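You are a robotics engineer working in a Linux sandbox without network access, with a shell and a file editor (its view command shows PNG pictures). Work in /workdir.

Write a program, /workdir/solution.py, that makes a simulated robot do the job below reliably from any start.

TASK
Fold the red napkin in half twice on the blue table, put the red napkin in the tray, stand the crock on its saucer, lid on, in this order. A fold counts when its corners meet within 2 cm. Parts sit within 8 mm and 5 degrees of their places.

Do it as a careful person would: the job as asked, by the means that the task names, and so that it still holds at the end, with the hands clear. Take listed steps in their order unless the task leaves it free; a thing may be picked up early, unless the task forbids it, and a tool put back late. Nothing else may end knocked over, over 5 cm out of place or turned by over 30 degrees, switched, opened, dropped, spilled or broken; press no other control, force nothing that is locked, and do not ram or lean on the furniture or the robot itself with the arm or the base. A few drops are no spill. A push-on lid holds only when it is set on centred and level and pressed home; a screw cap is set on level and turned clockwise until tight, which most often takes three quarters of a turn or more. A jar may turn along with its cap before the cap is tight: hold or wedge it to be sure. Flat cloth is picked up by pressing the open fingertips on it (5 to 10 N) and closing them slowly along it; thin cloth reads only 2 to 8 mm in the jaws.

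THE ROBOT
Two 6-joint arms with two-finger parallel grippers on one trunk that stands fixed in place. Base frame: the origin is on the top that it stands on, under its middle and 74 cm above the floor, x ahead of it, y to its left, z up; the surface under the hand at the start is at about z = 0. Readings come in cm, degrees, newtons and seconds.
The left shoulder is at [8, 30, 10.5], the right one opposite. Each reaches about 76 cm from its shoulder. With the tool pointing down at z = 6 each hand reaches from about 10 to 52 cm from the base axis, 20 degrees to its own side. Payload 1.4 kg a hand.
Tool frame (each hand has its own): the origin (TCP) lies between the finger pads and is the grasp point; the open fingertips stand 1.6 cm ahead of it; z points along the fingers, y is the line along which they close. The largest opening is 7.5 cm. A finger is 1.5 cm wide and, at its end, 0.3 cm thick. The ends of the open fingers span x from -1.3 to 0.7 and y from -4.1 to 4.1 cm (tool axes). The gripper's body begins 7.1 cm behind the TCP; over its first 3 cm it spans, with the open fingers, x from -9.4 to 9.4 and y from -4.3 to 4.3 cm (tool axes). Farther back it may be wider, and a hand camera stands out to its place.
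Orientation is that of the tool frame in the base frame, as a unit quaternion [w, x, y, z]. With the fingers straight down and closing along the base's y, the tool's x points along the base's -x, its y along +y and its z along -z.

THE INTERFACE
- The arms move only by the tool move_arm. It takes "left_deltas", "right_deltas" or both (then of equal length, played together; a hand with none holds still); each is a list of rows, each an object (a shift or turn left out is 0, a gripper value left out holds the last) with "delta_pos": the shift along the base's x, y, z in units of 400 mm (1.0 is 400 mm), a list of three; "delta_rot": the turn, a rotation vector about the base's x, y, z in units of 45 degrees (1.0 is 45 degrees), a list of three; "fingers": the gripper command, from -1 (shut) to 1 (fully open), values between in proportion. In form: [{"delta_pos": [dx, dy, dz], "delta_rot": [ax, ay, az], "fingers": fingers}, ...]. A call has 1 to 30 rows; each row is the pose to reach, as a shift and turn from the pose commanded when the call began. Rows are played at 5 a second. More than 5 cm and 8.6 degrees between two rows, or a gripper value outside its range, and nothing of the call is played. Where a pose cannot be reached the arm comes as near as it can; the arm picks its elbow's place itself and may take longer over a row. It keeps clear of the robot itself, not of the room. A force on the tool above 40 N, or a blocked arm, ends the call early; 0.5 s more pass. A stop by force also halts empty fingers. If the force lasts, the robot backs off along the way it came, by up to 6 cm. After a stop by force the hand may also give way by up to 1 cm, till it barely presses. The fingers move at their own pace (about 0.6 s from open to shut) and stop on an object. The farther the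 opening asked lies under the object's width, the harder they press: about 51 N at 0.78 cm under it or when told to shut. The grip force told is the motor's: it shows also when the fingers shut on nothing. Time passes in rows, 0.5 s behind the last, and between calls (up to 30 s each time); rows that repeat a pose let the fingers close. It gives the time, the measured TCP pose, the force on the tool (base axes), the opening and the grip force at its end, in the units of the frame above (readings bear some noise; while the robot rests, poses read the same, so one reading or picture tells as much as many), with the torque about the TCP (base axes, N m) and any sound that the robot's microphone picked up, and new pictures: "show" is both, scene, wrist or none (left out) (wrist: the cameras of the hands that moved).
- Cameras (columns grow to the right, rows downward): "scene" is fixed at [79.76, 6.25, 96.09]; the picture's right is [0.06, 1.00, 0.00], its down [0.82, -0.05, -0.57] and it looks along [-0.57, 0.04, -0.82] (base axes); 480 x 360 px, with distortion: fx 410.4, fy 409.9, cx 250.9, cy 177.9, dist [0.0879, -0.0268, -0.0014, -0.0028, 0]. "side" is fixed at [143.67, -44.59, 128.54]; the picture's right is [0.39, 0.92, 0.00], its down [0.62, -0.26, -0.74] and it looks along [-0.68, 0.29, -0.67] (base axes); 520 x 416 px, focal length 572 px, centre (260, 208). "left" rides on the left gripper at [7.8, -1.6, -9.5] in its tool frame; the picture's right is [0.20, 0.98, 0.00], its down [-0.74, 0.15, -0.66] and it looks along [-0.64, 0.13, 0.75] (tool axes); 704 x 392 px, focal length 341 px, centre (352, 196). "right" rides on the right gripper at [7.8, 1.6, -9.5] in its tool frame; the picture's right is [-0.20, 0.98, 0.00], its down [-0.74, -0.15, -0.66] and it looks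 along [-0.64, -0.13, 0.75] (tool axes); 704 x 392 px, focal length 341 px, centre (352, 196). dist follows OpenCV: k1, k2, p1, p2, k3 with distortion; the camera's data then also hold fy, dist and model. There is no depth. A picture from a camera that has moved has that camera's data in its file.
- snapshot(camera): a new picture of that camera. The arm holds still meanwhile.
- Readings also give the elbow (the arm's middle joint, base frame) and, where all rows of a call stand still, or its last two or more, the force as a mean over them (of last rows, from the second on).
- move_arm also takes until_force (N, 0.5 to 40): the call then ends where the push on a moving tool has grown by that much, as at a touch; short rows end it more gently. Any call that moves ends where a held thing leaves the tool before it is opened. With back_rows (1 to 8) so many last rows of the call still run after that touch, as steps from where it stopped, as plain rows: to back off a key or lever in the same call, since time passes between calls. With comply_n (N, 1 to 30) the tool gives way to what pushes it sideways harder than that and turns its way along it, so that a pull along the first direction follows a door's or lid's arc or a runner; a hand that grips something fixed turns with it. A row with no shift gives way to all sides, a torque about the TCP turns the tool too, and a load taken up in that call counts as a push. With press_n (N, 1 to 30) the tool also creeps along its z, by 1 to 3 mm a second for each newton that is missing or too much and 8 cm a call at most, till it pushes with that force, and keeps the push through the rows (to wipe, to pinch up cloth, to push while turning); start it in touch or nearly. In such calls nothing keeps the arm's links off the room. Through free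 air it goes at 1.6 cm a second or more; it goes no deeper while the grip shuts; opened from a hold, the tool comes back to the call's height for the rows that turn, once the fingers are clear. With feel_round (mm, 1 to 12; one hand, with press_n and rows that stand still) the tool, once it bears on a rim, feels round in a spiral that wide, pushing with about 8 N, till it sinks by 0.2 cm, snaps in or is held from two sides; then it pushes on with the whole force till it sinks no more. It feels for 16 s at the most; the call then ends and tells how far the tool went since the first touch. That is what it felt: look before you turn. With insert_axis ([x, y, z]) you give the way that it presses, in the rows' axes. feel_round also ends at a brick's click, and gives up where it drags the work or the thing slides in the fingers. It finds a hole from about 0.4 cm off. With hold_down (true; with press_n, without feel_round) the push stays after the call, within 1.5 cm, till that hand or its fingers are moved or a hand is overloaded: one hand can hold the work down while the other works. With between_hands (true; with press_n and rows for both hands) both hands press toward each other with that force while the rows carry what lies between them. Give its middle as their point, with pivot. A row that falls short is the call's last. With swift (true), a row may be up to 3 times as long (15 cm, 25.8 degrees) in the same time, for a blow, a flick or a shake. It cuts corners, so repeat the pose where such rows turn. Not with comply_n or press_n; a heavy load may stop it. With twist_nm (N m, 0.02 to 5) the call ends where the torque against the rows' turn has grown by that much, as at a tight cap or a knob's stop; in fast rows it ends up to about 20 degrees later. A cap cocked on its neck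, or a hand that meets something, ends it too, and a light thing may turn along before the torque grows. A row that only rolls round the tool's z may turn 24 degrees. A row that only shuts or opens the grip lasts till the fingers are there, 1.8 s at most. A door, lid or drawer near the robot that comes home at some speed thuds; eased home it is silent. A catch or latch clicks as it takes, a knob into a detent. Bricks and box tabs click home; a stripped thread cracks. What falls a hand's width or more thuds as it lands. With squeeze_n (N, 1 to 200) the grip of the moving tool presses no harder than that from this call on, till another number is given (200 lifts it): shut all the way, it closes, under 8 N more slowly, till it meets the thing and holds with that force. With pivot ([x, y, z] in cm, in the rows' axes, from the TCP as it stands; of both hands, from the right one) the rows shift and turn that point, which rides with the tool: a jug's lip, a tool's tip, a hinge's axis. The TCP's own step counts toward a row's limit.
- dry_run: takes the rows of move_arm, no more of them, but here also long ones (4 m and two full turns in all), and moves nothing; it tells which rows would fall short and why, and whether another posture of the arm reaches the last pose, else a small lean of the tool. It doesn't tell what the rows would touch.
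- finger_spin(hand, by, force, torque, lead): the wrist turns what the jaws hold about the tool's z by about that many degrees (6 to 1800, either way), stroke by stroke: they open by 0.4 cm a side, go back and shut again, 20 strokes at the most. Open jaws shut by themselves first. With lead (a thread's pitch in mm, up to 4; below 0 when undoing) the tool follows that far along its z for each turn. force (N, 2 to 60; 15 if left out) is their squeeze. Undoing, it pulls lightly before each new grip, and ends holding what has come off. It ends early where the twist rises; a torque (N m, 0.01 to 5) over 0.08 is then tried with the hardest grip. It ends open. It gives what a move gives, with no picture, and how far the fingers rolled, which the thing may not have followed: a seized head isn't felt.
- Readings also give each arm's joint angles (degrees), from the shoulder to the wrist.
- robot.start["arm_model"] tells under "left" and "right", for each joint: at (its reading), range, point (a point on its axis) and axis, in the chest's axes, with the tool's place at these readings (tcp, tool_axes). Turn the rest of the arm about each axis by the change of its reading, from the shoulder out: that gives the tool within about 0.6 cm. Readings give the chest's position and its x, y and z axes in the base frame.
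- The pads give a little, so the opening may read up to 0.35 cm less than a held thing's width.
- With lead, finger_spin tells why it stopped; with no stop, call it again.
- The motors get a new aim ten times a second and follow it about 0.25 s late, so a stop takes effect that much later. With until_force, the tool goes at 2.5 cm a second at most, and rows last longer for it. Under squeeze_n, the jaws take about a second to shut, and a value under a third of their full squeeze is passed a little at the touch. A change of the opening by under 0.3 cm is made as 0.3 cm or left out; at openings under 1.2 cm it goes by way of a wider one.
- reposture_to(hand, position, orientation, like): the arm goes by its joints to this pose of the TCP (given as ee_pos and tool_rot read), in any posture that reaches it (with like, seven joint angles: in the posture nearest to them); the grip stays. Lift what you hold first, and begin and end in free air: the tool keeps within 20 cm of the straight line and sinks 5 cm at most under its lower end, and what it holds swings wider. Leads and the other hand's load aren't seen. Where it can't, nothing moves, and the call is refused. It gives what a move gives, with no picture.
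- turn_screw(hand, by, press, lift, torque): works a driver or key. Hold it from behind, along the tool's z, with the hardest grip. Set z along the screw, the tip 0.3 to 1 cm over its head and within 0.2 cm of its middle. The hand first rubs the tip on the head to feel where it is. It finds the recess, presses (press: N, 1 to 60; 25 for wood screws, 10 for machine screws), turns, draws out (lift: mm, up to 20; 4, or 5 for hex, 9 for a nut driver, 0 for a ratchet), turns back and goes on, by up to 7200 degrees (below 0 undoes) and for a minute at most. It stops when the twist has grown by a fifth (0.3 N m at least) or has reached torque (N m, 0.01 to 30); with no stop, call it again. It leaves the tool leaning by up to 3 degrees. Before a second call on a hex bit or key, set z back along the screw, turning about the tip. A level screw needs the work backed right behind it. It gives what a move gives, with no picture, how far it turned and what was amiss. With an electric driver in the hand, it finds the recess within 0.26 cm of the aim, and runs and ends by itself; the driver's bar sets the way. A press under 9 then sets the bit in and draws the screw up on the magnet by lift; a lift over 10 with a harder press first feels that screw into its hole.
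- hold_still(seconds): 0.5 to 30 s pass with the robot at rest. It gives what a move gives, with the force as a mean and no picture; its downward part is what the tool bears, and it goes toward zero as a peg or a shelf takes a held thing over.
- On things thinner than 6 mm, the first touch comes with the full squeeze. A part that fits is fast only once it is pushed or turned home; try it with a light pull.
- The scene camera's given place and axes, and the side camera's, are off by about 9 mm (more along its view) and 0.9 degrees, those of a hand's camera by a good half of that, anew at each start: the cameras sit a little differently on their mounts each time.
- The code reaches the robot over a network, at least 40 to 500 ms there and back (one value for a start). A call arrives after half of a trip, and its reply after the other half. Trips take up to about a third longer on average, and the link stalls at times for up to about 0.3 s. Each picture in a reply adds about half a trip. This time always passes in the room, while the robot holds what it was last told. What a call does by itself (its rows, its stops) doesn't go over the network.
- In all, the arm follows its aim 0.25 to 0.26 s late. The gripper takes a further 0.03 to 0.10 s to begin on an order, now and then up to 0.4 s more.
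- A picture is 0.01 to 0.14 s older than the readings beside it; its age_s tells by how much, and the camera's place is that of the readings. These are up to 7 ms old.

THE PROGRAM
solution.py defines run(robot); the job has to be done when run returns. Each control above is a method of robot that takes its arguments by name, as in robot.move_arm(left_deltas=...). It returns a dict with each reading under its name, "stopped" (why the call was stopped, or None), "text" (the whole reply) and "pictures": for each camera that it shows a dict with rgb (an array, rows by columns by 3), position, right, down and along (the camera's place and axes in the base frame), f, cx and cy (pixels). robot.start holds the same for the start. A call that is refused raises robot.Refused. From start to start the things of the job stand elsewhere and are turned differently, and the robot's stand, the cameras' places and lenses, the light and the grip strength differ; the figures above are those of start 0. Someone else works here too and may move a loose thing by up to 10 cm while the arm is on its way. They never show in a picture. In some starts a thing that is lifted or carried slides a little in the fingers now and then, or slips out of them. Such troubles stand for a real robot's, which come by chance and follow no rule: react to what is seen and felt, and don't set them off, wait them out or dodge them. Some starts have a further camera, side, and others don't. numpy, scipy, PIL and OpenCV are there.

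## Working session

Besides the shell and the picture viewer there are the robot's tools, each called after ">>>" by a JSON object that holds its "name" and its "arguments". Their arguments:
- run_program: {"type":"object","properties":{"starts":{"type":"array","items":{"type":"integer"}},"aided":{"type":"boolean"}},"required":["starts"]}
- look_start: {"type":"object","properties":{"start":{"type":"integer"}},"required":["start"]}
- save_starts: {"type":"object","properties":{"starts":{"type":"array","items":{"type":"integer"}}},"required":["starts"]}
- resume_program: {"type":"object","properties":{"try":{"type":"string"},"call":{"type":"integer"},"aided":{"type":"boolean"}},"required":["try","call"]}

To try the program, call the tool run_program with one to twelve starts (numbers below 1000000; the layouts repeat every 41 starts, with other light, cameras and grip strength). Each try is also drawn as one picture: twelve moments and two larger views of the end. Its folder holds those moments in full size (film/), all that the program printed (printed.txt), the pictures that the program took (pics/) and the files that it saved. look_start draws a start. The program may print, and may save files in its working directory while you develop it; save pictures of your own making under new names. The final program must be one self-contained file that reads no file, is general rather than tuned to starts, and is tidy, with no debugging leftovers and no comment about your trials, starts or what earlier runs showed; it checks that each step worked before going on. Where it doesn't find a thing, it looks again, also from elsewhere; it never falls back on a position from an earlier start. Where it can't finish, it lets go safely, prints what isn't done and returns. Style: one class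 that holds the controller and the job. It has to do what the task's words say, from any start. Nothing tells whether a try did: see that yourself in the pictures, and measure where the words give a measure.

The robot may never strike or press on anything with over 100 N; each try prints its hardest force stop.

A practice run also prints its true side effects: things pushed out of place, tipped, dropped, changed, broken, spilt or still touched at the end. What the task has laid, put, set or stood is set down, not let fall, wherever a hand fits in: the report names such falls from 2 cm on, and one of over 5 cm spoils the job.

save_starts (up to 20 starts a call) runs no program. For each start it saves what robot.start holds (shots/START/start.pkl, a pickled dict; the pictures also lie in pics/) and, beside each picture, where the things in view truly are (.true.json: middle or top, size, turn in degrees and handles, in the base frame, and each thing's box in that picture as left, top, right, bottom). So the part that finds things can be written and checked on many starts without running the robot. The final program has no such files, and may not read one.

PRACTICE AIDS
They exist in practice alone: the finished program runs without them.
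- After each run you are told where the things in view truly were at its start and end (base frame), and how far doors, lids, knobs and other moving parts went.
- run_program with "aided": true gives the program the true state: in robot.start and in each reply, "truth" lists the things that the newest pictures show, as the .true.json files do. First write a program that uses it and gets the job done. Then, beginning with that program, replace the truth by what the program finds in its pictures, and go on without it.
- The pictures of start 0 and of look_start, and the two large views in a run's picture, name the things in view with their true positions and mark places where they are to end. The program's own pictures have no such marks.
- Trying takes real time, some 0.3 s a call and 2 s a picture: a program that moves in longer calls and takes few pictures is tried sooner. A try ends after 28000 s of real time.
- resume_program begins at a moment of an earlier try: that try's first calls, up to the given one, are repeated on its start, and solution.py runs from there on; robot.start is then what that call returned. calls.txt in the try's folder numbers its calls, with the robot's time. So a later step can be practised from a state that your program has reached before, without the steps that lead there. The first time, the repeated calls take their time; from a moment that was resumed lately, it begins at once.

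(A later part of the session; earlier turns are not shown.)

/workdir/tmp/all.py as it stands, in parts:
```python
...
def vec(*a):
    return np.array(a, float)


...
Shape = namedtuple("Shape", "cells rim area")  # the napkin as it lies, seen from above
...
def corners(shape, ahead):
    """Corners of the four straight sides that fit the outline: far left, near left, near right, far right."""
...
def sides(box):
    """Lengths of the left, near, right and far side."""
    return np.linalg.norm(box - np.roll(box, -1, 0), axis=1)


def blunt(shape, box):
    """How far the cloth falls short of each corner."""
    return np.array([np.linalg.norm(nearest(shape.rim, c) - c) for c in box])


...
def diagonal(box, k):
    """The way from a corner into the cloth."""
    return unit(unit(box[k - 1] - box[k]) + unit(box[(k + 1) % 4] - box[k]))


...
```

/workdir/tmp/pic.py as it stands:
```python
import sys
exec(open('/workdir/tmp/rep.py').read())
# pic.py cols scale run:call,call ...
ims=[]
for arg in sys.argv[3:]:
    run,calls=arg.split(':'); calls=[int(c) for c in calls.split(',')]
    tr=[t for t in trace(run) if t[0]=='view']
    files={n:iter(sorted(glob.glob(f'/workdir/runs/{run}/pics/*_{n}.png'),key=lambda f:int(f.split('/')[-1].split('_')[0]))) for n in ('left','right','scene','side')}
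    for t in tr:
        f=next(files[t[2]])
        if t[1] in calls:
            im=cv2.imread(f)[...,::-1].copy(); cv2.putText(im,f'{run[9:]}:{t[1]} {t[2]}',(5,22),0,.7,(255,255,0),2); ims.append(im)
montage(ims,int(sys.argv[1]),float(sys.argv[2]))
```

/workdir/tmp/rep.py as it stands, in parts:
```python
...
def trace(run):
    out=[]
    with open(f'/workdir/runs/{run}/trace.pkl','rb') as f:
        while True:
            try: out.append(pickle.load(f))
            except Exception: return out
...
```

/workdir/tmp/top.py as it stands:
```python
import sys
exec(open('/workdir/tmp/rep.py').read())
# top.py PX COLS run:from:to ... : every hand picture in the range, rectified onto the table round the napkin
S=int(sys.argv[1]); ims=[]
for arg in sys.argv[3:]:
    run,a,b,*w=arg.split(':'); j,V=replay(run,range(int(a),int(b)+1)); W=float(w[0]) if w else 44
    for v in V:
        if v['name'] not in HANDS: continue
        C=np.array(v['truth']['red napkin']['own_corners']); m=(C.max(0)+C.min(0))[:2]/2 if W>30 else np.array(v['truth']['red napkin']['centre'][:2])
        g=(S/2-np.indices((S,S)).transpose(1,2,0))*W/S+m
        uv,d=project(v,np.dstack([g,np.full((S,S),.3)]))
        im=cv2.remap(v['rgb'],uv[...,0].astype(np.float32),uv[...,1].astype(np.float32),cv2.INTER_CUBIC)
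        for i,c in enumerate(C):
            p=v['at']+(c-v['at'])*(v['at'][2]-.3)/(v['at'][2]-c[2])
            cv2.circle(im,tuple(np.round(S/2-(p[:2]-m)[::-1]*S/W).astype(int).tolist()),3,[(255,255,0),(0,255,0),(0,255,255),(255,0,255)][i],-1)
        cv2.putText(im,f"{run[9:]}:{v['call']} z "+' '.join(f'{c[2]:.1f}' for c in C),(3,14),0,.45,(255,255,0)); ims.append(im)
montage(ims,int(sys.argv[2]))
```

```bash
cd /workdir; cat > tmp/flat.py <<'E'
import sys,glob
exec(open('/workdir/tmp/rep.py').read())
np.set_printoptions(precision=1,suppress=True,linewidth=200)
for run in sys.argv[1:]:
  for d in sorted(glob.glob(f'/workdir/runs/{run}_*')):
    try: T=trace(d.split('/')[-1])
    except Exception as e: continue
    for t in T:
        if t[0]=='shape' and t[3] and t[3]['lies_open']>=0.96:
            C=np.array(t[3]['own_corners']); D=lambda a,b:np.linalg.norm((C[a]-C[b])[:2])
            sh=Shape(*t[2]); box=corners(sh,vec(1,0,0)); B=lambda a,b:np.linalg.norm(box[a]-box[b])
            o=[np.linalg.norm(box-c[:2],axis=1).argmin() for c in C]
            if len(set(o))<4: continue
            tuck=[(C[i,:2]-box[o[i]])@diagonal(box,o[i]) for i in range(4)]
            print(d[-13:],t[1],'true diag %.1f %.1f box diag %.1f %.1f'%(D(0,2),D(1,3),B(o[0],o[2]),B(o[1],o[3])),'box sides',sides(box),'z',C[:,2],'tuck',np.array(tuck),'blunt',blunt(sh,box)[o],''.join('FNNF'[k] for k in o))
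E
timeout 280 python tmp/flat.py 023 018 017 | cut -c1-200
```

```text
023_start1038 105 true diag 43.5 39.8 box diag 44.7 43.9 box sides [30.9 31.2 31.7 31.5] z [0.6 1.8 0.1 0.1] tuck [0.9 3.4 0.4 0.7] blunt [0.9 2.3 0.8 0.9] FNNF
023_start1038 119 true diag 43.5 41.0 box diag 44.7 44.4 box sides [31.7 30.9 31.9 31.4] z [0.6 1.7 0.1 0.1] tuck [0.7 2.1 0.5 1.2] blunt [0.8 1.4 1.  1.2] FNNF
023_start1129 106 true diag 43.8 41.4 box diag 44.8 44.3 box sides [30.7 31.4 31.9 31.8] z [0.1 0.8 0.1 1.2] tuck [0.9 1.6 0.1 1.3] blunt [0.9 1.5 0.4 1.6] NFFN
023_start1129 127 true diag 44.0 43.5 box diag 44.4 44.6 box sides [31.5 31.8 31.  31.7] z [0.2 0.8 0.1 0.7] tuck [ 0.7  0.6 -0.3  0.5] blunt [0.6 0.6 0.2 0.5] NFFN
023_start1174 122 true diag 43.7 41.3 box diag 45.0 44.2 box sides [32.1 32.  30.3 31.8] z [0.2 0.1 0.1 1. ] tuck [0.9 1.3 0.4 1.6] blunt [0.7 1.1 0.7 2.1] NFFN
023_start1174 145 true diag 43.5 42.6 box diag 43.2 43.7 box sides [30.9 31.3 30.4 30.4] z [0.2 0.1 0.1 0.7] tuck [ 0.4  0.3 -0.7  0.8] blunt [0.4 0.7 0.7 0.6] NFFN
023_start1218 147 true diag 43.9 41.0 box diag 44.7 43.9 box sides [31.  31.8 31.  31.5] z [0.1 0.5 0.1 1.6] tuck [0.3 0.3 0.4 2.6] blunt [0.6 0.5 1.  1.9] NFFN
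023_start1218 161 true diag 43.9 42.4 box diag 44.7 43.4 box sides [30.6 31.6 31.3 31.2] z [0.1 0.5 0.1 1.7] tuck [0.6 0.3 0.3 0.8] blunt [0.7 0.6 0.4 0.8] NFFN
023_start1263 151 true diag 44.0 41.0 box diag 45.6 43.7 box sides [31.8 31.  31.3 32.3] z [1.1 0.1 0.1 1. ] tuck [0.9 0.9 0.7 1.7] blunt [0.7 1.2 0.8 1.8] NFFN
023_start1263 170 true diag 43.9 42.3 box diag 44.9 43.9 box sides [31.5 31.3 31.  31.7] z [1.1 0.1 0.1 0.6] tuck [0.8 0.7 0.1 0.9] blunt [0.6 0.9 0.7 0.9] NFFN
023_start1272 122 true diag 42.4 41.6 box diag 43.8 44.4 box sides [30.4 31.6 31.7 31. ] z [0.4 0.7 0.4 1.1] tuck [1.1 0.5 0.3 2.3] blunt [1.5 0.8 0.5 2.6] NFFN
023_start1272 136 true diag 43.7 43.1 box diag 44.6 44.0 box sides [31.4 31.7 31.2 31. ] z [0.1 0.7 0.4 0.7] tuck [0.8 0.6 0.1 0.3] blunt [0.7 0.8 0.5 0.3] NFFN
/023_start864 115 true diag 43.4 41.1 box diag 44.0 45.5 box sides [31.4 31.6 31.  32.5] z [0.1 0.9 0.3 1.2] tuck [-0.2  1.8  0.8  2.5] blunt [0.5 1.6 0.7 1.5] NFFN
/023_start864 134 true diag 43.4 43.5 box diag 44.4 44.7 box sides [32.  31.7 31.1 31.2] z [0.1 0.7 0.3 1.5] tuck [0.4 0.4 0.6 0.7] blunt [0.6 0.5 0.5 0.4] NFFN
/023_start952 110 true diag 43.6 40.5 box diag 45.3 44.5 box sides [31.5 32.5 31.5 31.4] z [0.1 1.7 0.5 0.1] tuck [0.3 3.3 1.4 0.6] blunt [0.6 1.9 0.9 1.1] FNNF
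/023_start952 133 true diag 43.4 40.7 box diag 44.2 44.5 box sides [31.5 32.1 30.9 30.9] z [0.1 1.6 0.4 0.1] tuck [-0.3  3.3  1.1  0.5] blunt [0.7 2.8 1.  0.7] FNNF
/023_start952 140 true diag 43.4 40.7 box diag 44.7 44.5 box sides [31.3 32.1 30.9 31.8] z [0.1 1.6 0.4 0.1] tuck [0.2 3.2 1.  0.6] blunt [0.8 2.1 0.8 1.1] FNNF
/023_start952 153 true diag 43.4 42.0 box diag 43.7 44.3 box sides [31.4 32.  30.4 30.6] z [0.1 0.9 0.4 0.1] tuck [-0.8  2.   1.1  0.2] blunt [0.7 1.9 0.7 0.7] FNNF
/023_start994 156 true diag 42.6 41.6 box diag 43.3 45.3 box sides [31.3 31.7 31.  31.3] z [0.4 1.2 0.8 0.1] tuck [0.  2.3 0.6 1.3] blunt [0.3 2.4 1.4 1.3] FNNF
/023_start994 161 true diag 42.6 41.6 box diag 43.6 45.0 box sides [31.  31.8 31.2 31.4] z [0.4 1.2 0.8 0.1] tuck [0.2 2.3 0.8 1.1] blunt [0.5 2.4 1.2 1.1] FNNF
/018_start206 134 true diag 41.9 41.4 box diag 43.9 44.7 box sides [31.5 32.  30.8 31. ] z [1.9 1.  0.4 1.5] tuck [1.9 0.8 0.1 2.4] blunt [0.4 1.1 0.5 2.5] NFFN
/018_start206 156 true diag 42.4 43.4 box diag 44.5 44.0 box sides [31.2 31.5 30.9 31.5] z [1.3 0.5 0.5 0.5] tuck [1.4 0.3 0.7 0.2] blunt [0.7 0.7 0.5 0.2] NFFN
/018_start206 381 true diag 43.1 39.3 box diag 44.6 42.8 box sides [30.  31.3 31.7 30.8] z [1.2 0.1 0.1 1.6] tuck [0.8 1.3 0.7 2.2] blunt [1.5 1.2 0.7 1.6] FFNN
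/018_start293 327 true diag 44.1 41.4 box diag 45.0 43.6 box sides [31.7 32.3 30.4 30.9] z [0.3 0.2 0.1 0.1] tuck [ 0.3 -0.   0.6  2.1] blunt [1.2 1.6 0.5 2.4] FFNN
/018_start293 372 true diag 44.0 40.0 box diag 45.1 43.5 box sides [31.8 32.2 31.  30.4] z [ 0.4 -1.8  0.1  0.1] tuck [0.2 0.5 0.9 3.1] blunt [1.  0.6 0.6 2.9] FFNN
/018_start345 146 true diag 43.5 41.8 box diag 44.5 44.5 box sides [31.5 31.5 31.5 31.5] z [0.1 0.1 1.2 1.1] tuck [0.5 0.8 0.5 2. ] blunt [0.7 0.9 0.9 2.4] NFFN
/018_start345 167 true diag 43.9 42.3 box diag 44.2 43.9 box sides [31.  31.  31.6 31. ] z [0.1 0.1 0.1 0.7] tuck [ 0.6  0.8 -0.2  0.8] blunt [0.8 0.9 0.4 0.6] NFFN
/018_start372 104 true diag 42.8 40.5 box diag 44.0 45.3 box sides [31.  32.  31.7 31.7] z [0.3 1.6 1.1 0.1] tuck [0.6 4.  0.6 0.8] blunt [0.8 3.2 0.5 1.1] FNNF
/018_start372 126 true diag 43.9 40.7 box diag 45.4 44.4 box sides [31.2 32.  31.3 32.5] z [0.1 0.1 0.1 1.4] tuck [0.5 1.7 1.  2. ] blunt [1.3 1.5 1.1 1.3] NFFN
/018_start372 143 true diag 44.4 42.4 box diag 44.8 44.4 box sides [31.2 31.9 31.2 31.8] z [0.1 0.1 0.1 1.3] tuck [-0.2  0.8  0.5  1.3] blunt [0.3 1.  0.  0.6] NFFN
/018_start372 160 true diag 44.4 42.4 box diag 43.1 44.4 box sides [32.1 31.6 28.6 31.5] z [0.1 0.1 0.1 1.3] tuck [-2.   0.5  0.8  1.5] blunt [0.8 0.9 0.7 1.1] NFFN
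/018_start372 173 true diag 44.4 42.4 box diag 43.3 44.2 box sides [32.2 31.6 28.6 31.3] z [0.1 0.1 0.1 1.3] tuck [-2.   0.3  0.9  1.5] blunt [0.8 0.8 0.9 0.9] NFFN
/018_start372 186 true diag 44.4 42.4 box diag 43.3 44.2 box sides [32.1 31.6 28.8 31.4] z [0.1 0.1 0.1 1.3] tuck [-1.9  0.4  0.9  1.4] blunt [0.7 0.9 0.8 1. ] NFFN
/018_start372 199 true diag 44.4 42.4 box diag 43.3 44.2 box sides [32.2 31.7 28.7 31.2] z [0.1 0.1 0.1 1.3] tuck [-1.9  0.3  0.9  1.5] blunt [0.8 0.8 0.8 1.1] NFFN
/018_start372 216 true diag 44.4 42.4 box diag 44.9 44.3 box sides [31.2 31.7 31.4 31.8] z [0.1 0.1 0.1 1.3] tuck [-0.1  1.   0.5  0.9] blunt [0.6 1.  0.2 0.6] NFFN
/018_start372 231 true diag 44.1 42.4 box diag 44.7 44.0 box sides [31.4 31.7 31.1 31.3] z [0.1 0.1 0.1 1.3] tuck [-0.1  0.4  0.6  1.3] blunt [0.1 1.  0.5 0.8] NFFN
/018_start372 246 true diag 43.8 42.2 box diag 44.5 43.9 box sides [31.4 31.9 31.1 30.7] z [0.1 0.1 0.1 1.3] tuck [-0.   0.4  0.7  1.3] blunt [0.2 1.  0.4 0.8] NFFN
/018_start372 262 true diag 43.8 42.2 box diag 42.7 44.1 box sides [32.1 31.6 28.7 30.4] z [0.1 0.1 0.1 1.3] tuck [-2.   0.3  0.9  1.5] blunt [0.8 0.8 0.6 1.1] NFFN
/018_start372 279 true diag 43.8 42.2 box diag 44.2 44.4 box sides [31.3 31.9 31.5 30.7] z [0.1 0.1 0.1 1.3] tuck [-0.1  1.   0.4  1.2] blunt [0.5 1.  0.1 1. ] NFFN
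/018_start372 290 true diag 43.6 42.2 box diag 44.3 44.0 box sides [31.4 31.9 31.4 30. ] z [0.1 0.1 0.1 1.3] tuck [0.  0.5 0.6 1.3] blunt [1.1 1.  0.4 0.9] NFFN
/018_start372 304 true diag 43.4 42.1 box diag 43.9 43.9 box sides [31.3 32.  31.3 29.6] z [0.1 0.1 0.1 1.3] tuck [-0.   0.4  0.5  1.4] blunt [0.7 0.9 0.1 1. ] NFFN
/018_start372 328 true diag 44.1 39.8 box diag 44.8 44.3 box sides [31.1 31.9 31.1 31.9] z [0.1 1.6 0.7 0.1] tuck [0.  3.9 0.7 0.6] blunt [0.1 3.2 0.7 0.8] FNNF
/018_start372 333 true diag 44.1 39.8 box diag 44.7 43.7 box sides [31.  31.8 31.  31.2] z [0.1 1.6 0.7 0.1] tuck [-0.2  3.9  0.8  0.1] blunt [0.7 2.4 0.6 0.5] FNNF
/018_start372 355 true diag 44.1 41.0 box diag 44.3 43.7 box sides [31.3 31.3 30.8 30.9] z [0.1 1.5 0.7 0.1] tuck [-0.6  2.5  0.8  0.1] blunt [0.5 2.3 0.6 0.6] FNNF
/018_start372 368 true diag 44.1 42.9 box diag 44.6 44.1 box sides [31.3 31.4 30.9 31.8] z [0.1 0.8 0.7 0.1] tuck [-0.4  0.7  0.9  0.5] blunt [0.1 0.8 0.7 0.7] FNNF
/018_start439 139 true diag 44.1 43.0 box diag 45.0 44.4 box sides [31.5 31.7 31.5 31.8] z [0.1 0.1 0.6 0.1] tuck [0.5 1.1 0.5 0.4] blunt [0.6 0.8 0.3 0.6] FFNN
/018_start439 152 true diag 44.1 43.2 box diag 44.6 44.1 box sides [31.2 31.8 31.3 31.1] z [0.1 0.1 0.6 0.1] tuck [0.1 0.4 0.5 0.5] blunt [0.5 0.4 0.2 0.7] FFNN
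/018_start439 352 true diag 42.1 41.1 box diag 44.6 44.0 box sides [31.2 31.5 30.5 32.1] z [0.1 0.7 1.6 1.2] tuck [1.2 1.1 1.4 1.7] blunt [1.7 1.4 0.9 1.1] FNNF
/018_start439 370 true diag 42.4 42.0 box diag 44.5 43.3 box sides [31.1 31.  30.4 31.6] z [0.1 0.7 1.6 1.1] tuck [0.7 0.5 1.4 0.7] blunt [1.1 0.6 0.9 0.7] FNNF
/018_start439 385 true diag 42.4 42.0 box diag 44.3 43.4 box sides [31.4 31.3 30.4 31. ] z [0.1 0.8 1.5 1.1] tuck [0.6 0.8 1.4 0.6] blunt [0.9 1.  0.8 0.6] FNNF
/018_start470 239 true diag 43.2 40.3 box diag 45.6 45.1 box sides [33.4 31.8 31.8 31.3] z [ 0.8  0.7 -0.3  1.9] tuck [1.7 1.6 0.7 3.2] blunt [0.8 0.3 0.3 1.8] NFFN
/018_start470 349 true diag 42.5 42.2 box diag 45.2 43.4 box sides [30.6 30.  33.1 31.6] z [1.5 0.7 0.5 0.7] tuck [1.1 0.3 1.6 0.9] blunt [1.1 0.2 0.9 1.6] NFFN
/018_start494 109 true diag 43.9 40.0 box diag 45.1 44.8 box sides [32.2 31.9 30.7 32.4] z [0.1 0.9 0.1 1.3] tuck [0.  1.4 1.2 3.4] blunt [0.6 1.2 1.7 1.9] NFFN
/018_start494 128 true diag 44.1 40.1 box diag 44.7 44.7 box sides [31.9 32.  30.5 32. ] z [0.1 0.9 0.1 1. ] tuck [-0.1  0.8  0.7  3.8] blunt [0.6 0.9 1.4 2.1] NFFN
/018_start494 144 true diag 44.1 40.1 box diag 43.7 45.1 box sides [32.  31.7 30.9 30.9] z [0.1 0.9 0.1 1. ] tuck [-0.2  1.  -0.2  4. ] blunt [0.8 1.2 0.9 2.5] NFFN
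/018_start494 165 true diag 43.2 41.6 box diag 45.4 43.8 box sides [31.7 31.9 30.2 32.3] z [0.1 1.  1.5 0.1] tuck [0.3 1.3 1.9 0.8] blunt [0.4 1.9 1.4 0.8] FNNF
/018_start494 185 true diag 44.5 43.2 box diag 45.4 44.3 box sides [31.9 32.4 30.6 31.9] z [0.1 0.6 0.9 0.1] tuck [0.  0.2 0.8 0.8] blunt [0.4 0.8 0.1 1.1] FNNF
/018_start494 211 true diag 43.2 38.9 box diag 38.2 38.0 box sides [31.7 25.  30.9 18.9] z [0.5 0.6 0.9 1.7] tuck [ 0.3  2.3 -6.  -3.1] blunt [0.5 9.7 0.6 0.3] FNNF
/018_start494 231 true diag 44.0 40.6 box diag 44.2 45.1 box sides [31.3 32.1 30.6 32.4] z [0.4 0.4 0.1 1.3] tuck [0.2 0.9 0.1 3.6] blunt [1.3 0.8 0.3 2. ] NFFN
/018_start494 256 true diag 44.5 40.9 box diag 44.7 44.2 box sides [31.2 32.  30.8 31.8] z [0.4 0.5 0.1 1.6] tuck [0.  0.6 0.1 2.7] blunt [0.7 0.7 0.3 1.9] NFFN
/018_start494 273 true diag 44.4 40.0 box diag 45.4 42.3 box sides [32.4 31.9 28.4 31.5] z [0.4 0.5 0.1 1.6] tuck [0.9 0.6 0.4 1.9] blunt [0.5 0.8 1.3 1.9] NFFN
/018_start494 286 true diag 44.4 41.9 box diag 44.8 44.2 box sides [31.7 31.3 31.6 31.3] z [0.4 0.5 0.1 0.8] tuck [0.3 0.5 0.1 1.7] blunt [0.7 0.6 0.5 1.4] NFFN
/018_start494 306 true diag 43.7 40.7 box diag 45.4 44.4 box sides [32.2 31.5 31.  32.3] z [0.1 1.3 0.9 0.3] tuck [0.4 1.6 1.2 2.2] blunt [0.7 2.1 1.2 2.5] FNNF
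/018_start494 326 true diag 43.6 41.9 box diag 44.9 43.8 box sides [31.5 31.6 31.2 31.1] z [0.1 0.7 0.9 0.1] tuck [0.1 0.6 1.2 1.4] blunt [0.7 0.9 1.  1.7] FNNF
/018_start494 338 true diag 43.6 42.0 box diag 44.5 44.0 box sides [31.3 31.6 31.2 31. ] z [0.1 0.7 0.9 0.1] tuck [-0.3  0.6  1.1  1.4] blunt [0.4 0.9 0.8 1.3] FNNF
/018_start540 152 true diag 43.0 41.6 box diag 44.5 44.7 box sides [31.2 31.9 31.6 31.4] z [0.9 0.1 0.1 1.1] tuck [1.  1.8 0.5 1.2] blunt [0.4 1.5 1.1 0.8] NNFF
/018_start540 174 true diag 43.2 43.8 box diag 44.5 45.3 box sides [31.6 31.7 31.8 32. ] z [0.9 0.1 0.2 1.1] tuck [0.6 0.2 0.8 1.4] blunt [1.4 0.3 0.8 1.2] NNFF
/018_start540 179 true diag 43.2 43.8 box diag 43.8 45.3 box sides [31.8 31.7 31.2 31.4] z [0.9 0.1 0.2 1.1] tuck [0.1 0.4 0.5 1.1] blunt [0.5 0.5 0.7 1.1] NNFF
/018_start540 192 true diag 43.0 44.1 box diag 44.2 45.1 box sides [31.3 31.7 31.5 31.8] z [0.9 0.1 0.3 1.1] tuck [0.5 0.2 0.7 0.7] blunt [0.6 0.2 0.8 0.9] NNFF
/018_start660 109 true diag 44.1 41.3 box diag 44.7 44.7 box sides [31.3 31.5 32.1 31.5] z [0.1 0.9 0.1 1.3] tuck [-0.   1.1  0.6  2.3] blunt [0.2 1.3 0.8 1.6] NFFN
/018_start660 130 true diag 44.1 43.3 box diag 44.2 45.2 box sides [31.5 31.6 32.1 31.3] z [0.1 0.9 0.2 1.5] tuck [-0.2  1.   0.4  1. ] blunt [0.3 1.  0.8 0.5] NFFN
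/018_start660 146 true diag 43.8 43.5 box diag 44.1 45.4 box sides [31.4 31.8 32.3 31.1] z [0.1 0.7 0.2 1.5] tuck [0.  0.9 0.3 1. ] blunt [0.  0.9 0.6 0.6] NFFN
/018_start660 288 true diag 43.8 41.8 box diag 44.8 44.7 box sides [31.4 31.5 32.5 31.1] z [0.1 1.  0.1 0.1] tuck [0.5 2.5 0.6 0.3] blunt [0.9 1.7 0.5 0.4] FNNF
/018_start660 315 true diag 43.5 42.0 box diag 44.8 43.9 box sides [31.3 30.  32.4 31.8] z [0.1 0.9 0.1 0.1] tuck [0.8 1.6 0.5 0.3] blunt [1.3 1.9 0.6 0.5] FNNF
/018_start660 335 true diag 43.5 42.0 box diag 44.7 43.1 box sides [31.1 29.7 31.6 31.7] z [0.1 0.5 0.1 0.1] tuck [ 0.6  1.2  0.6 -0.1] blunt [1.4 1.3 0.6 0.5] FNNF
/018_start660 414 true diag 43.6 41.8 box diag 44.6 43.6 box sides [31.  30.4 31.8 31.5] z [0.1 0.8 0.1 0.1] tuck [ 0.6  1.8  0.4 -0.1] blunt [1.1 1.7 0.5 0.5] FNNF
/018_start702 112 true diag 42.8 40.4 box diag 43.7 45.2 box sides [31.3 31.5 31.  32. ] z [0.1 0.1 0.3 1.2] tuck [0.6 0.7 0.3 4.1] blunt [0.8 0.9 0.5 2.5] NFFN
/018_start702 133 true diag 43.0 40.9 box diag 44.2 44.9 box sides [31.6 31.9 31.1 31.4] z [0.1 0.1 0.3 1.1] tuck [0.7 0.1 0.4 3.9] blunt [0.8 0.8 0.6 2.3] NFFN
/018_start702 146 true diag 43.1 40.9 box diag 43.8 45.3 box sides [31.9 31.9 30.5 31.8] z [0.1 0.1 0.3 1.1] tuck [0.4 0.2 0.4 4.3] blunt [0.7 0.7 0.5 2.4] NFFN
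/018_start702 345 true diag 41.7 41.2 box diag 44.2 45.2 box sides [31.4 32.4 30.9 31.6] z [0.1 1.3 1.4 1.6] tuck [0.9 2.5 1.7 1.4] blunt [1.  2.4 1.2 1.1] FNNF
/018_start702 352 true diag 41.7 41.2 box diag 44.2 45.2 box sides [31.7 32.2 31.1 31.4] z [0.1 1.3 1.4 1.6] tuck [0.9 2.4 1.7 1.6] blunt [1.  2.2 1.2 1.1] FNNF
/018_start702 372 true diag 42.5 42.0 box diag 43.9 45.1 box sides [31.9 31.9 31.1 30.9] z [0.1 0.9 1.  1.6] tuck [0.2 2.3 1.2 0.8] blunt [0.7 1.5 0.1 0.7] FNNF
/018_start702 396 true diag 42.9 41.2 box diag 44.2 45.2 box sides [31.5 31.9 31.1 31.9] z [0.6 1.1 0.1 0.4] tuck [0.8 1.6 0.6 2.4] blunt [0.7 0.5 1.  2.3] NFFN
/017_start492 122 true diag 43.8 42.4 box diag 44.4 44.7 box sides [30.7 31.8 31.8 31.7] z [0.1 0.1 1.3 1. ] tuck [0.2 0.3 0.5 2. ] blunt [1.1 0.6 1.1 1.4] NFFN
/017_start492 135 true diag 43.6 42.2 box diag 44.4 44.4 box sides [31.1 31.6 31.8 31. ] z [0.1 0.1 1.3 1. ] tuck [0.2 0.3 0.6 1.9] blunt [0.4 0.5 0.1 1.2] NFFN
/017_start535 177 true diag 44.1 41.1 box diag 44.6 45.0 box sides [31.3 31.8 31.9 31.8] z [0.1 0.1 1.8 1. ] tuck [-0.1  0.4  0.6  3.5] blunt [0.2 0.8 0.6 2.1] NFFN
/017_start535 189 true diag 44.2 41.0 box diag 44.5 44.2 box sides [31.6 32.2 31.2 30.5] z [0.1 0.1 0.5 1. ] tuck [-0.2 -0.6  0.5  3.8] blunt [0.4 0.3 1.  2.1] NFFN
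/017_start535 201 true diag 44.2 41.0 box diag 44.4 44.3 box sides [31.6 32.2 31.1 30.6] z [0.1 0.1 0.1 1. ] tuck [-0.2 -0.5  0.4  3.8] blunt [0.3 0.3 1.  2.2] NFFN
/017_start535 221 true diag 44.0 39.8 box diag 44.5 43.9 box sides [30.1 31.6 31.2 32.2] z [0.1 0.1 0.3 1. ] tuck [0.3 0.4 0.2 3.7] blunt [0.8 0.4 0.2 2.3] NFFN
/017_start535 233 true diag 44.1 37.6 box diag 44.9 43.3 box sides [30.5 32.1 31.2 30.9] z [0.1 2.7 0.1 0.9] tuck [0.7 2.  0.1 3.7] blunt [1.  4.  0.4 7.9] NFFN
/017_start535 253 true diag 43.6 39.1 box diag 44.6 44.1 box sides [30.8 31.6 31.6 31.5] z [1.  0.9 0.4 0.1] tuck [0.8 1.9 0.3 3.1] blunt [1.2 1.4 0.2 2.3] FNNF
/017_start577 118 true diag 43.3 42.6 box diag 44.4 44.7 box sides [30.9 31.8 31.3 31.9] z [1.2 0.8 0.8 0.1] tuck [0.3 1.7 0.7 0.4] blunt [0.7 1.  0.8 0.7] FNNF
/017_start577 131 true diag 43.4 42.3 box diag 44.2 44.0 box sides [31.  31.9 30.9 31.1] z [0.3 0.8 0.8 0.1] tuck [-0.   1.5  0.9  0.2] blunt [0.2 1.1 0.9 0.9] FNNF
/017_start624 123 true diag 43.4 42.6 box diag 44.0 44.4 box sides [31.8 31.4 30.4 31.5] z [0.8 0.1 0.1 0.9] tuck [-0.   0.4  0.7  1.5] blunt [0.  0.7 0.7 1. ] NFFN
/017_start624 138 true diag 43.4 42.4 box diag 44.5 44.0 box sides [31.6 31.3 31.3 31. ] z [0.1 0.1 0.1 0.9] tuck [0.4 0.1 0.6 1.4] blunt [0.9 0.6 0.7 1.1] NFFN
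/017_start657 124 true diag 42.4 41.9 box diag 44.0 44.3 box sides [30.7 32.  31.4 30.7] z [1.  0.5 0.1 1. ] tuck [1.6 0.8 0.1 1.6] blunt [1.1 0.6 0.7 1.1] NFFN
/017_start657 135 true diag 42.4 41.9 box diag 44.2 45.0 box sides [30.7 32.1 31.3 32.1] z [1.  0.5 0.1 1. ] tuck [1.3 1.3 0.6 1.8] blunt [1.5 0.7 0.7 1.2] NFFN
/017_start657 146 true diag 42.3 41.6 box diag 44.6 43.7 box sides [30.6 32.6 31.1 30.6] z [1.  0.5 0.1 1. ] tuck [1.9 0.4 0.3 1.7] blunt [1.6 0.7 0.7 1.2] NFFN
/017_start708 192 true diag 43.1 41.2 box diag 44.2 44.7 box sides [31.3 31.6 31.2 31.5] z [1.7 0.9 0.5 1.1] tuck [0.9 1.3 0.3 2.1] blunt [0.8 1.3 0.5 1.3] NFFN
/017_start708 205 true diag 43.1 41.4 box diag 44.5 43.7 box sides [30.9 31.6 31.6 30.7] z [1.6 0.7 0.5 1.1] tuck [1.3 0.7 0.2 1.6] blunt [1.  0.8 0.4 1.1] NFFN
/017_start708 219 true diag 41.3 41.8 box diag 44.6 44.0 box sides [31.4 31.5 31.1 31.3] z [4.  0.8 0.5 1.2] tuck [2.7 0.8 0.5 1.4] blunt [0.6 1.1 0.7 1.2] NFFN
/017_start776 259 true diag 44.1 41.2 box diag 45.4 44.7 box sides [32.6 31.6 32.4 30.8] z [ 0.1 -0.1 -0.1  1.1] tuck [0.4 0.6 0.9 2.9] blunt [0.5 1.  0.4 1.4] NFFN
/017_start776 271 true diag 44.0 40.6 box diag 45.2 46.6 box sides [33.3 31.8 33.3 31.3] z [0.1 0.1 0.1 1.9] tuck [0.  1.3 1.1 4.7] blunt [0.4 1.  0.4 1.3] NFFN
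/017_start776 283 true diag 43.4 40.5 box diag 45.0 46.1 box sides [32.9 31.8 33.  31.2] z [0.1 0.7 0.1 2. ] tuck [0.5 1.1 1.1 4.5] blunt [0.8 1.  0.4 1.1] NFFN
/017_start776 306 true diag 43.8 42.1 box diag 45.3 44.6 box sides [32.5 31.6 32.5 30.6] z [ 0.1  0.  -0.2  1. ] tuck [0.7 0.4 0.9 2.1] blunt [0.8 1.3 0.4 1.2] NFFN
/017_start801 103 true diag 43.1 40.9 box diag 44.0 45.1 box sides [31.  31.9 31.8 31.4] z [0.9 0.9 0.4 0.1] tuck [0.4 3.8 0.6 0.4] blunt [0.1 2.1 0.8 0.5] FNNF
/017_start827 139 true diag 44.0 43.4 box diag 44.2 44.9 box sides [31.  31.5 32.  31.5] z [1.  1.2 0.1 0.1] tuck [ 0.3  0.9 -0.   0.6] blunt [0.2 0.1 0.4 0.9] NNFF
/017_start827 151 true diag 44.0 43.7 box diag 44.4 44.2 box sides [30.9 31.6 31.6 31.2] z [1.  1.2 0.1 0.1] tuck [ 0.8  0.1 -0.3  0.4] blunt [0.7 0.6 0.1 0.6] NNFF
/017_start888 105 true diag 43.4 41.3 box diag 44.2 45.1 box sides [30.9 32.1 31.7 31.6] z [0.1 1.  0.8 0.8] tuck [0.3 2.1 0.4 1.7] blunt [0.7 1.5 0.6 1.4] FNNF
/017_start888 119 true diag 43.6 41.5 box diag 44.2 44.4 box sides [30.8 32.2 32.1 30.3] z [0.1 1.  0.1 0.7] tuck [0.1 2.1 0.6 0.8] blunt [0.4 1.5 0.8 0.9] FNNF
/017_start888 253 true diag 43.6 42.1 box diag 44.6 44.9 box sides [31.1 32.1 31.6 31.9] z [0.1 1.1 0.7 0.1] tuck [0.2 1.8 0.8 1. ] blunt [0.4 1.3 0.6 1.1] NNFF
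/017_start888 265 true diag 43.3 42.0 box diag 44.1 44.1 box sides [30.6 31.8 31.7 30.7] z [0.1 1.1 0.7 0.3] tuck [0.  1.8 0.8 0.4] blunt [0.4 1.2 0.7 0.7] NNFF
/017_start931 120 true diag 44.5 40.7 box diag 44.9 43.8 box sides [31.3 31.4 31.  31.8] z [0.8 0.1 0.1 1.7] tuck [-0.2  0.7  0.7  2.5] blunt [0.5 0.6 0.9 2.2] NFFN
/017_start931 139 true diag 44.5 41.5 box diag 44.8 43.7 box sides [30.6 31.8 31.1 31.7] z [0.1 0.1 0.1 1.6] tuck [-0.   0.6  0.3  1.5] blunt [0.2 0.6 1.3 1.6] NFFN
/017_start931 153 true diag 44.5 41.1 box diag 44.4 43.5 box sides [30.6 31.9 31.1 30.7] z [0.1 0.1 0.1 1.7] tuck [ 0.1  0.7 -0.1  1.7] blunt [0.6 0.8 0.8 1.3] NFFN
/017_start979 101 true diag 43.2 41.6 box diag 44.9 45.3 box sides [31.3 32.3 31.8 32.3] z [0.6 0.1 0.1 1.2] tuck [0.9 1.1 0.8 2.6] blunt [0.7 1.3 1.  1.1] FFNN
/017_start979 106 true diag 43.2 41.6 box diag 45.1 45.1 box sides [31.5 32.2 31.5 32.3] z [0.6 0.1 0.1 1.2] tuck [1.1 0.9 0.8 2.6] blunt [0.7 1.  1.  1.2] FFNN
/017_start979 117 true diag 43.0 41.7 box diag 43.6 45.0 box sides [31.3 31.9 31.  31.2] z [0.4 0.1 0.1 1.2] tuck [0.5 0.6 0.2 2.6] blunt [0.4 0.8 0.8 1.5] FFNN
```

```bash
cd /workdir; rm -f tmp/m.png; timeout 250 python tmp/top.py 420 4 023_start864:128:134 023_start864:150:157 023_start1218:155:161 023_start1218:178:185; ls runs/023_start864 runs/023_start864/film
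```

```text
runs/023_start864:
calls.txt
film
film.png
log.txt
pics
printed.txt
solution.py
trace.pkl

runs/023_start864/film:
00_0s.png
01_20s.png
02_53s.png
03_73s.png
04_101s.png
05_134s.png
06_159s.png
07_204s.png
08_244s.png
09_281s.png
10_335s.png
11_359s.png
```

View /workdir/tmp/m.png

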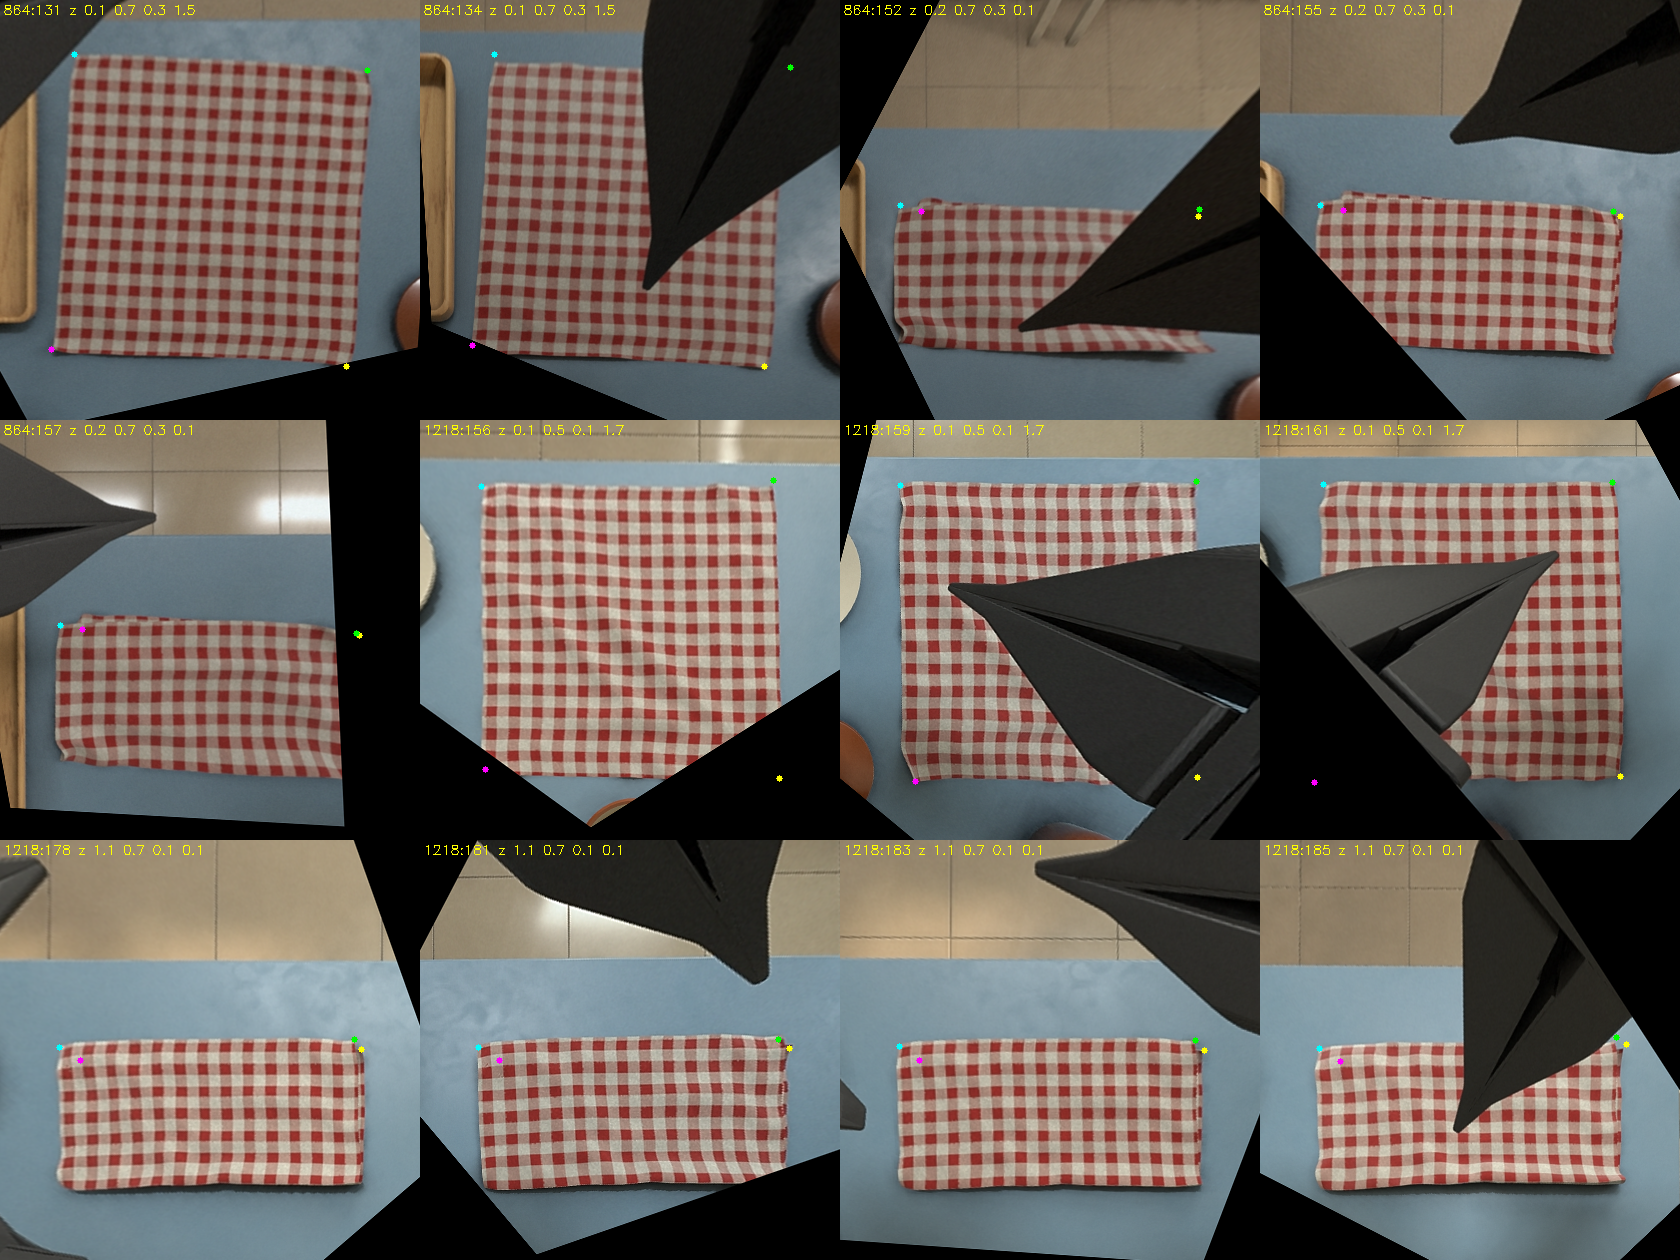

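```bash
cd /workdir; for s in 864 1038 1218 1263; do grep "pinch \|P pinched" runs/023_start$s/log.txt | sed -n '/P pinched/,$p' | tail -n +2 | head -4 | cut -c1-190; done; grep -h " op 6.0 \| op 5.0 " runs/01[678]_*/log.txt | wc -l; python - <<'E'
import sys
exec(open('/workdir/tmp/rep.py').read())
for s in (864,1038,1218,1263):
    print(s,[(t[1],t[2]) for t in trace(f'023_start{s}') if t[0]=='ev'])
E
```

```text
[164 280s]  pinch left [35.8, 24.0] at [35.81 22.28  0.  ] op 3.6 y [0.0, 1.0, -0.1] z [-0.0, -0.1, -1.0] w 0.07 corner 2 at 5.4
[166 280s]  P pinched (2.5, 31.0) 0-1 [-0.4 -1. ] z 0.3 0.8 at [41.8 -5.7] 3-2 [ 1.3 -2.1] z 0.1 0.3 at [40.1 24.3] top 2.2
[183 307s]  pinch left [35.1, 23.1] at [35.12 21.38 -0.  ] op 3.6 y [0.1, 1.0, -0.1] z [-0.0, -0.1, -1.0] w 0.14 corner 2 at 5.6
[185 307s]  P pinched (2.3, 30.2) 0-1 [-0.4 -1.2] z 0.3 0.9 at [41.7 -4.9] 3-2 [ 1.7 -1.4] z 0.1 0.8 at [39.1 24. ] top 3.1
[148 236s]  pinch left [37.1, 31.6] at [37.35 28.71  0.02] op 6.0 y [-0.1, 1.0, -0.0] z [0.0, -0.0, -1.0] w 0.28 corner 2 at 5.3
[150 236s]  P pinched (2.5, 29.4) 0-1 [-0.1 -2.4] z 0.9 0.1 at [44.2  4.6] 3-2 [ 1.6 -0.3] z 2.0 1.9 at [41.3 31.4] top 3.1
[170 266s]  pinch left [36.4, 30.7] at [37.01 27.79  0.02] op 6.0 y [-0.0, 1.0, -0.0] z [0.0, -0.0, -1.0] w 0.28 corner 2 at 5.5
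[172 266s]  P pinched (2.5, 28.4) 0-1 [-0.1 -2.3] z 1.0 0.1 at [44.2  4.6] 3-2 [ 1.7 -1. ] z 3.3 2.6 at [41.2 30.5] top 4.3
[193 275s]  pinch right [35.5, 2.4] at [35.54  0.18  0.26] op 4.6 y [-0.0, 1.0, -0.0] z [0.0, -0.0, -1.0] w 0.17 corner 3 at 3.7
[195 275s]  P pinched (3.2, 29.1) 0-1 [-1.2 -0.9] z 1.2 0.7 at [ 43.3 -26.8] 3-2 [-2.2 -2.3] z 0.1 0.1 at [41.   1.4] top 2.8
[215 301s]  pinch right [34.6, 1.5] at [34.79 -0.4   0.2 ] op 4.6 y [0.1, 1.0, -0.0] z [-0.0, -0.0, -1.0] w 0.26 corner 3 at 4.3
[217 301s]  P pinched (2.5, 29.3) 0-1 [-1.1 -1. ] z 1.2 0.6 at [ 43.3 -27.2] 3-2 [-1.6 -1.9] z 0.1 0.3 at [40.  1.] top 2.6
[203 310s]  pinch left [37.3, 24.9] at [37.69 23.3  -0.05] op 3.6 y [-0.0, 1.0, -0.1] z [0.0, -0.1, -1.0] w 0.18 corner 0 at 5.8
[205 310s]  P pinched (2.5, 31.4) 0-1 [-1.5  1.2] z 1.4 0.2 at [43.8 24.8] 3-2 [-1.2  2.2] z 0.1 0.1 at [44.7 -5.3] top 1.9
[225 340s]  pinch left [37.4, -4.6] at [37.23 -3.11  0.25] op 3.6 y [0.0, 1.0, 0.1] z [0.2, 0.1, -1.0] w 0.07 corner 3 at 5.7
[227 340s]  P pinched (1.9, 30.1) 0-1 [-1.1  1.4] z 0.1 0.1 at [44.5 24.4] 3-2 [-0.6  1.8] z 0.1 0.1 at [43.3 -4.3] top 2.7
82
864 [(134, 'flat'), (134, 'pinch'), (144, 'pinched'), (147, 'release'), (157, 'check'), (158, 'pinch'), (166, 'pinched'), (177, 'pinch'), (185, 'pinched'), (196, 'pinch'), (204, 'pinched')]
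1038 [(119, 'flat'), (119, 'pinch'), (128, 'pinched'), (131, 'release'), (141, 'check'), (142, 'pinch'), (150, 'pinched'), (163, 'pinch'), (172, 'pinched'), (185, 'pinch'), (194, 'pinched')]
1218 [(161, 'flat'), (161, 'pinch'), (170, 'pinched'), (173, 'release'), (185, 'check'), (186, 'pinch'), (195, 'pinched'), (208, 'pinch'), (217, 'pinched'), (228, 'pinch'), (236, 'pinched')]
1263 [(170, 'flat'), (170, 'pinch'), (180, 'pinched'), (183, 'release'), (195, 'check'), (196, 'pinch'), (205, 'pinched'), (218, 'pinch'), (227, 'pinched'), (240, 'pinch'), (248, 'pinched')]
```

```bash
cd /workdir; rm -f tmp/m.png; timeout 250 python tmp/pic.py 3 0.8 023_start864:165,184 023_start1038:149,171 023_start1218:194,216 023_start1263:204,226 023_start1038:126
```

```text
(no output)
```

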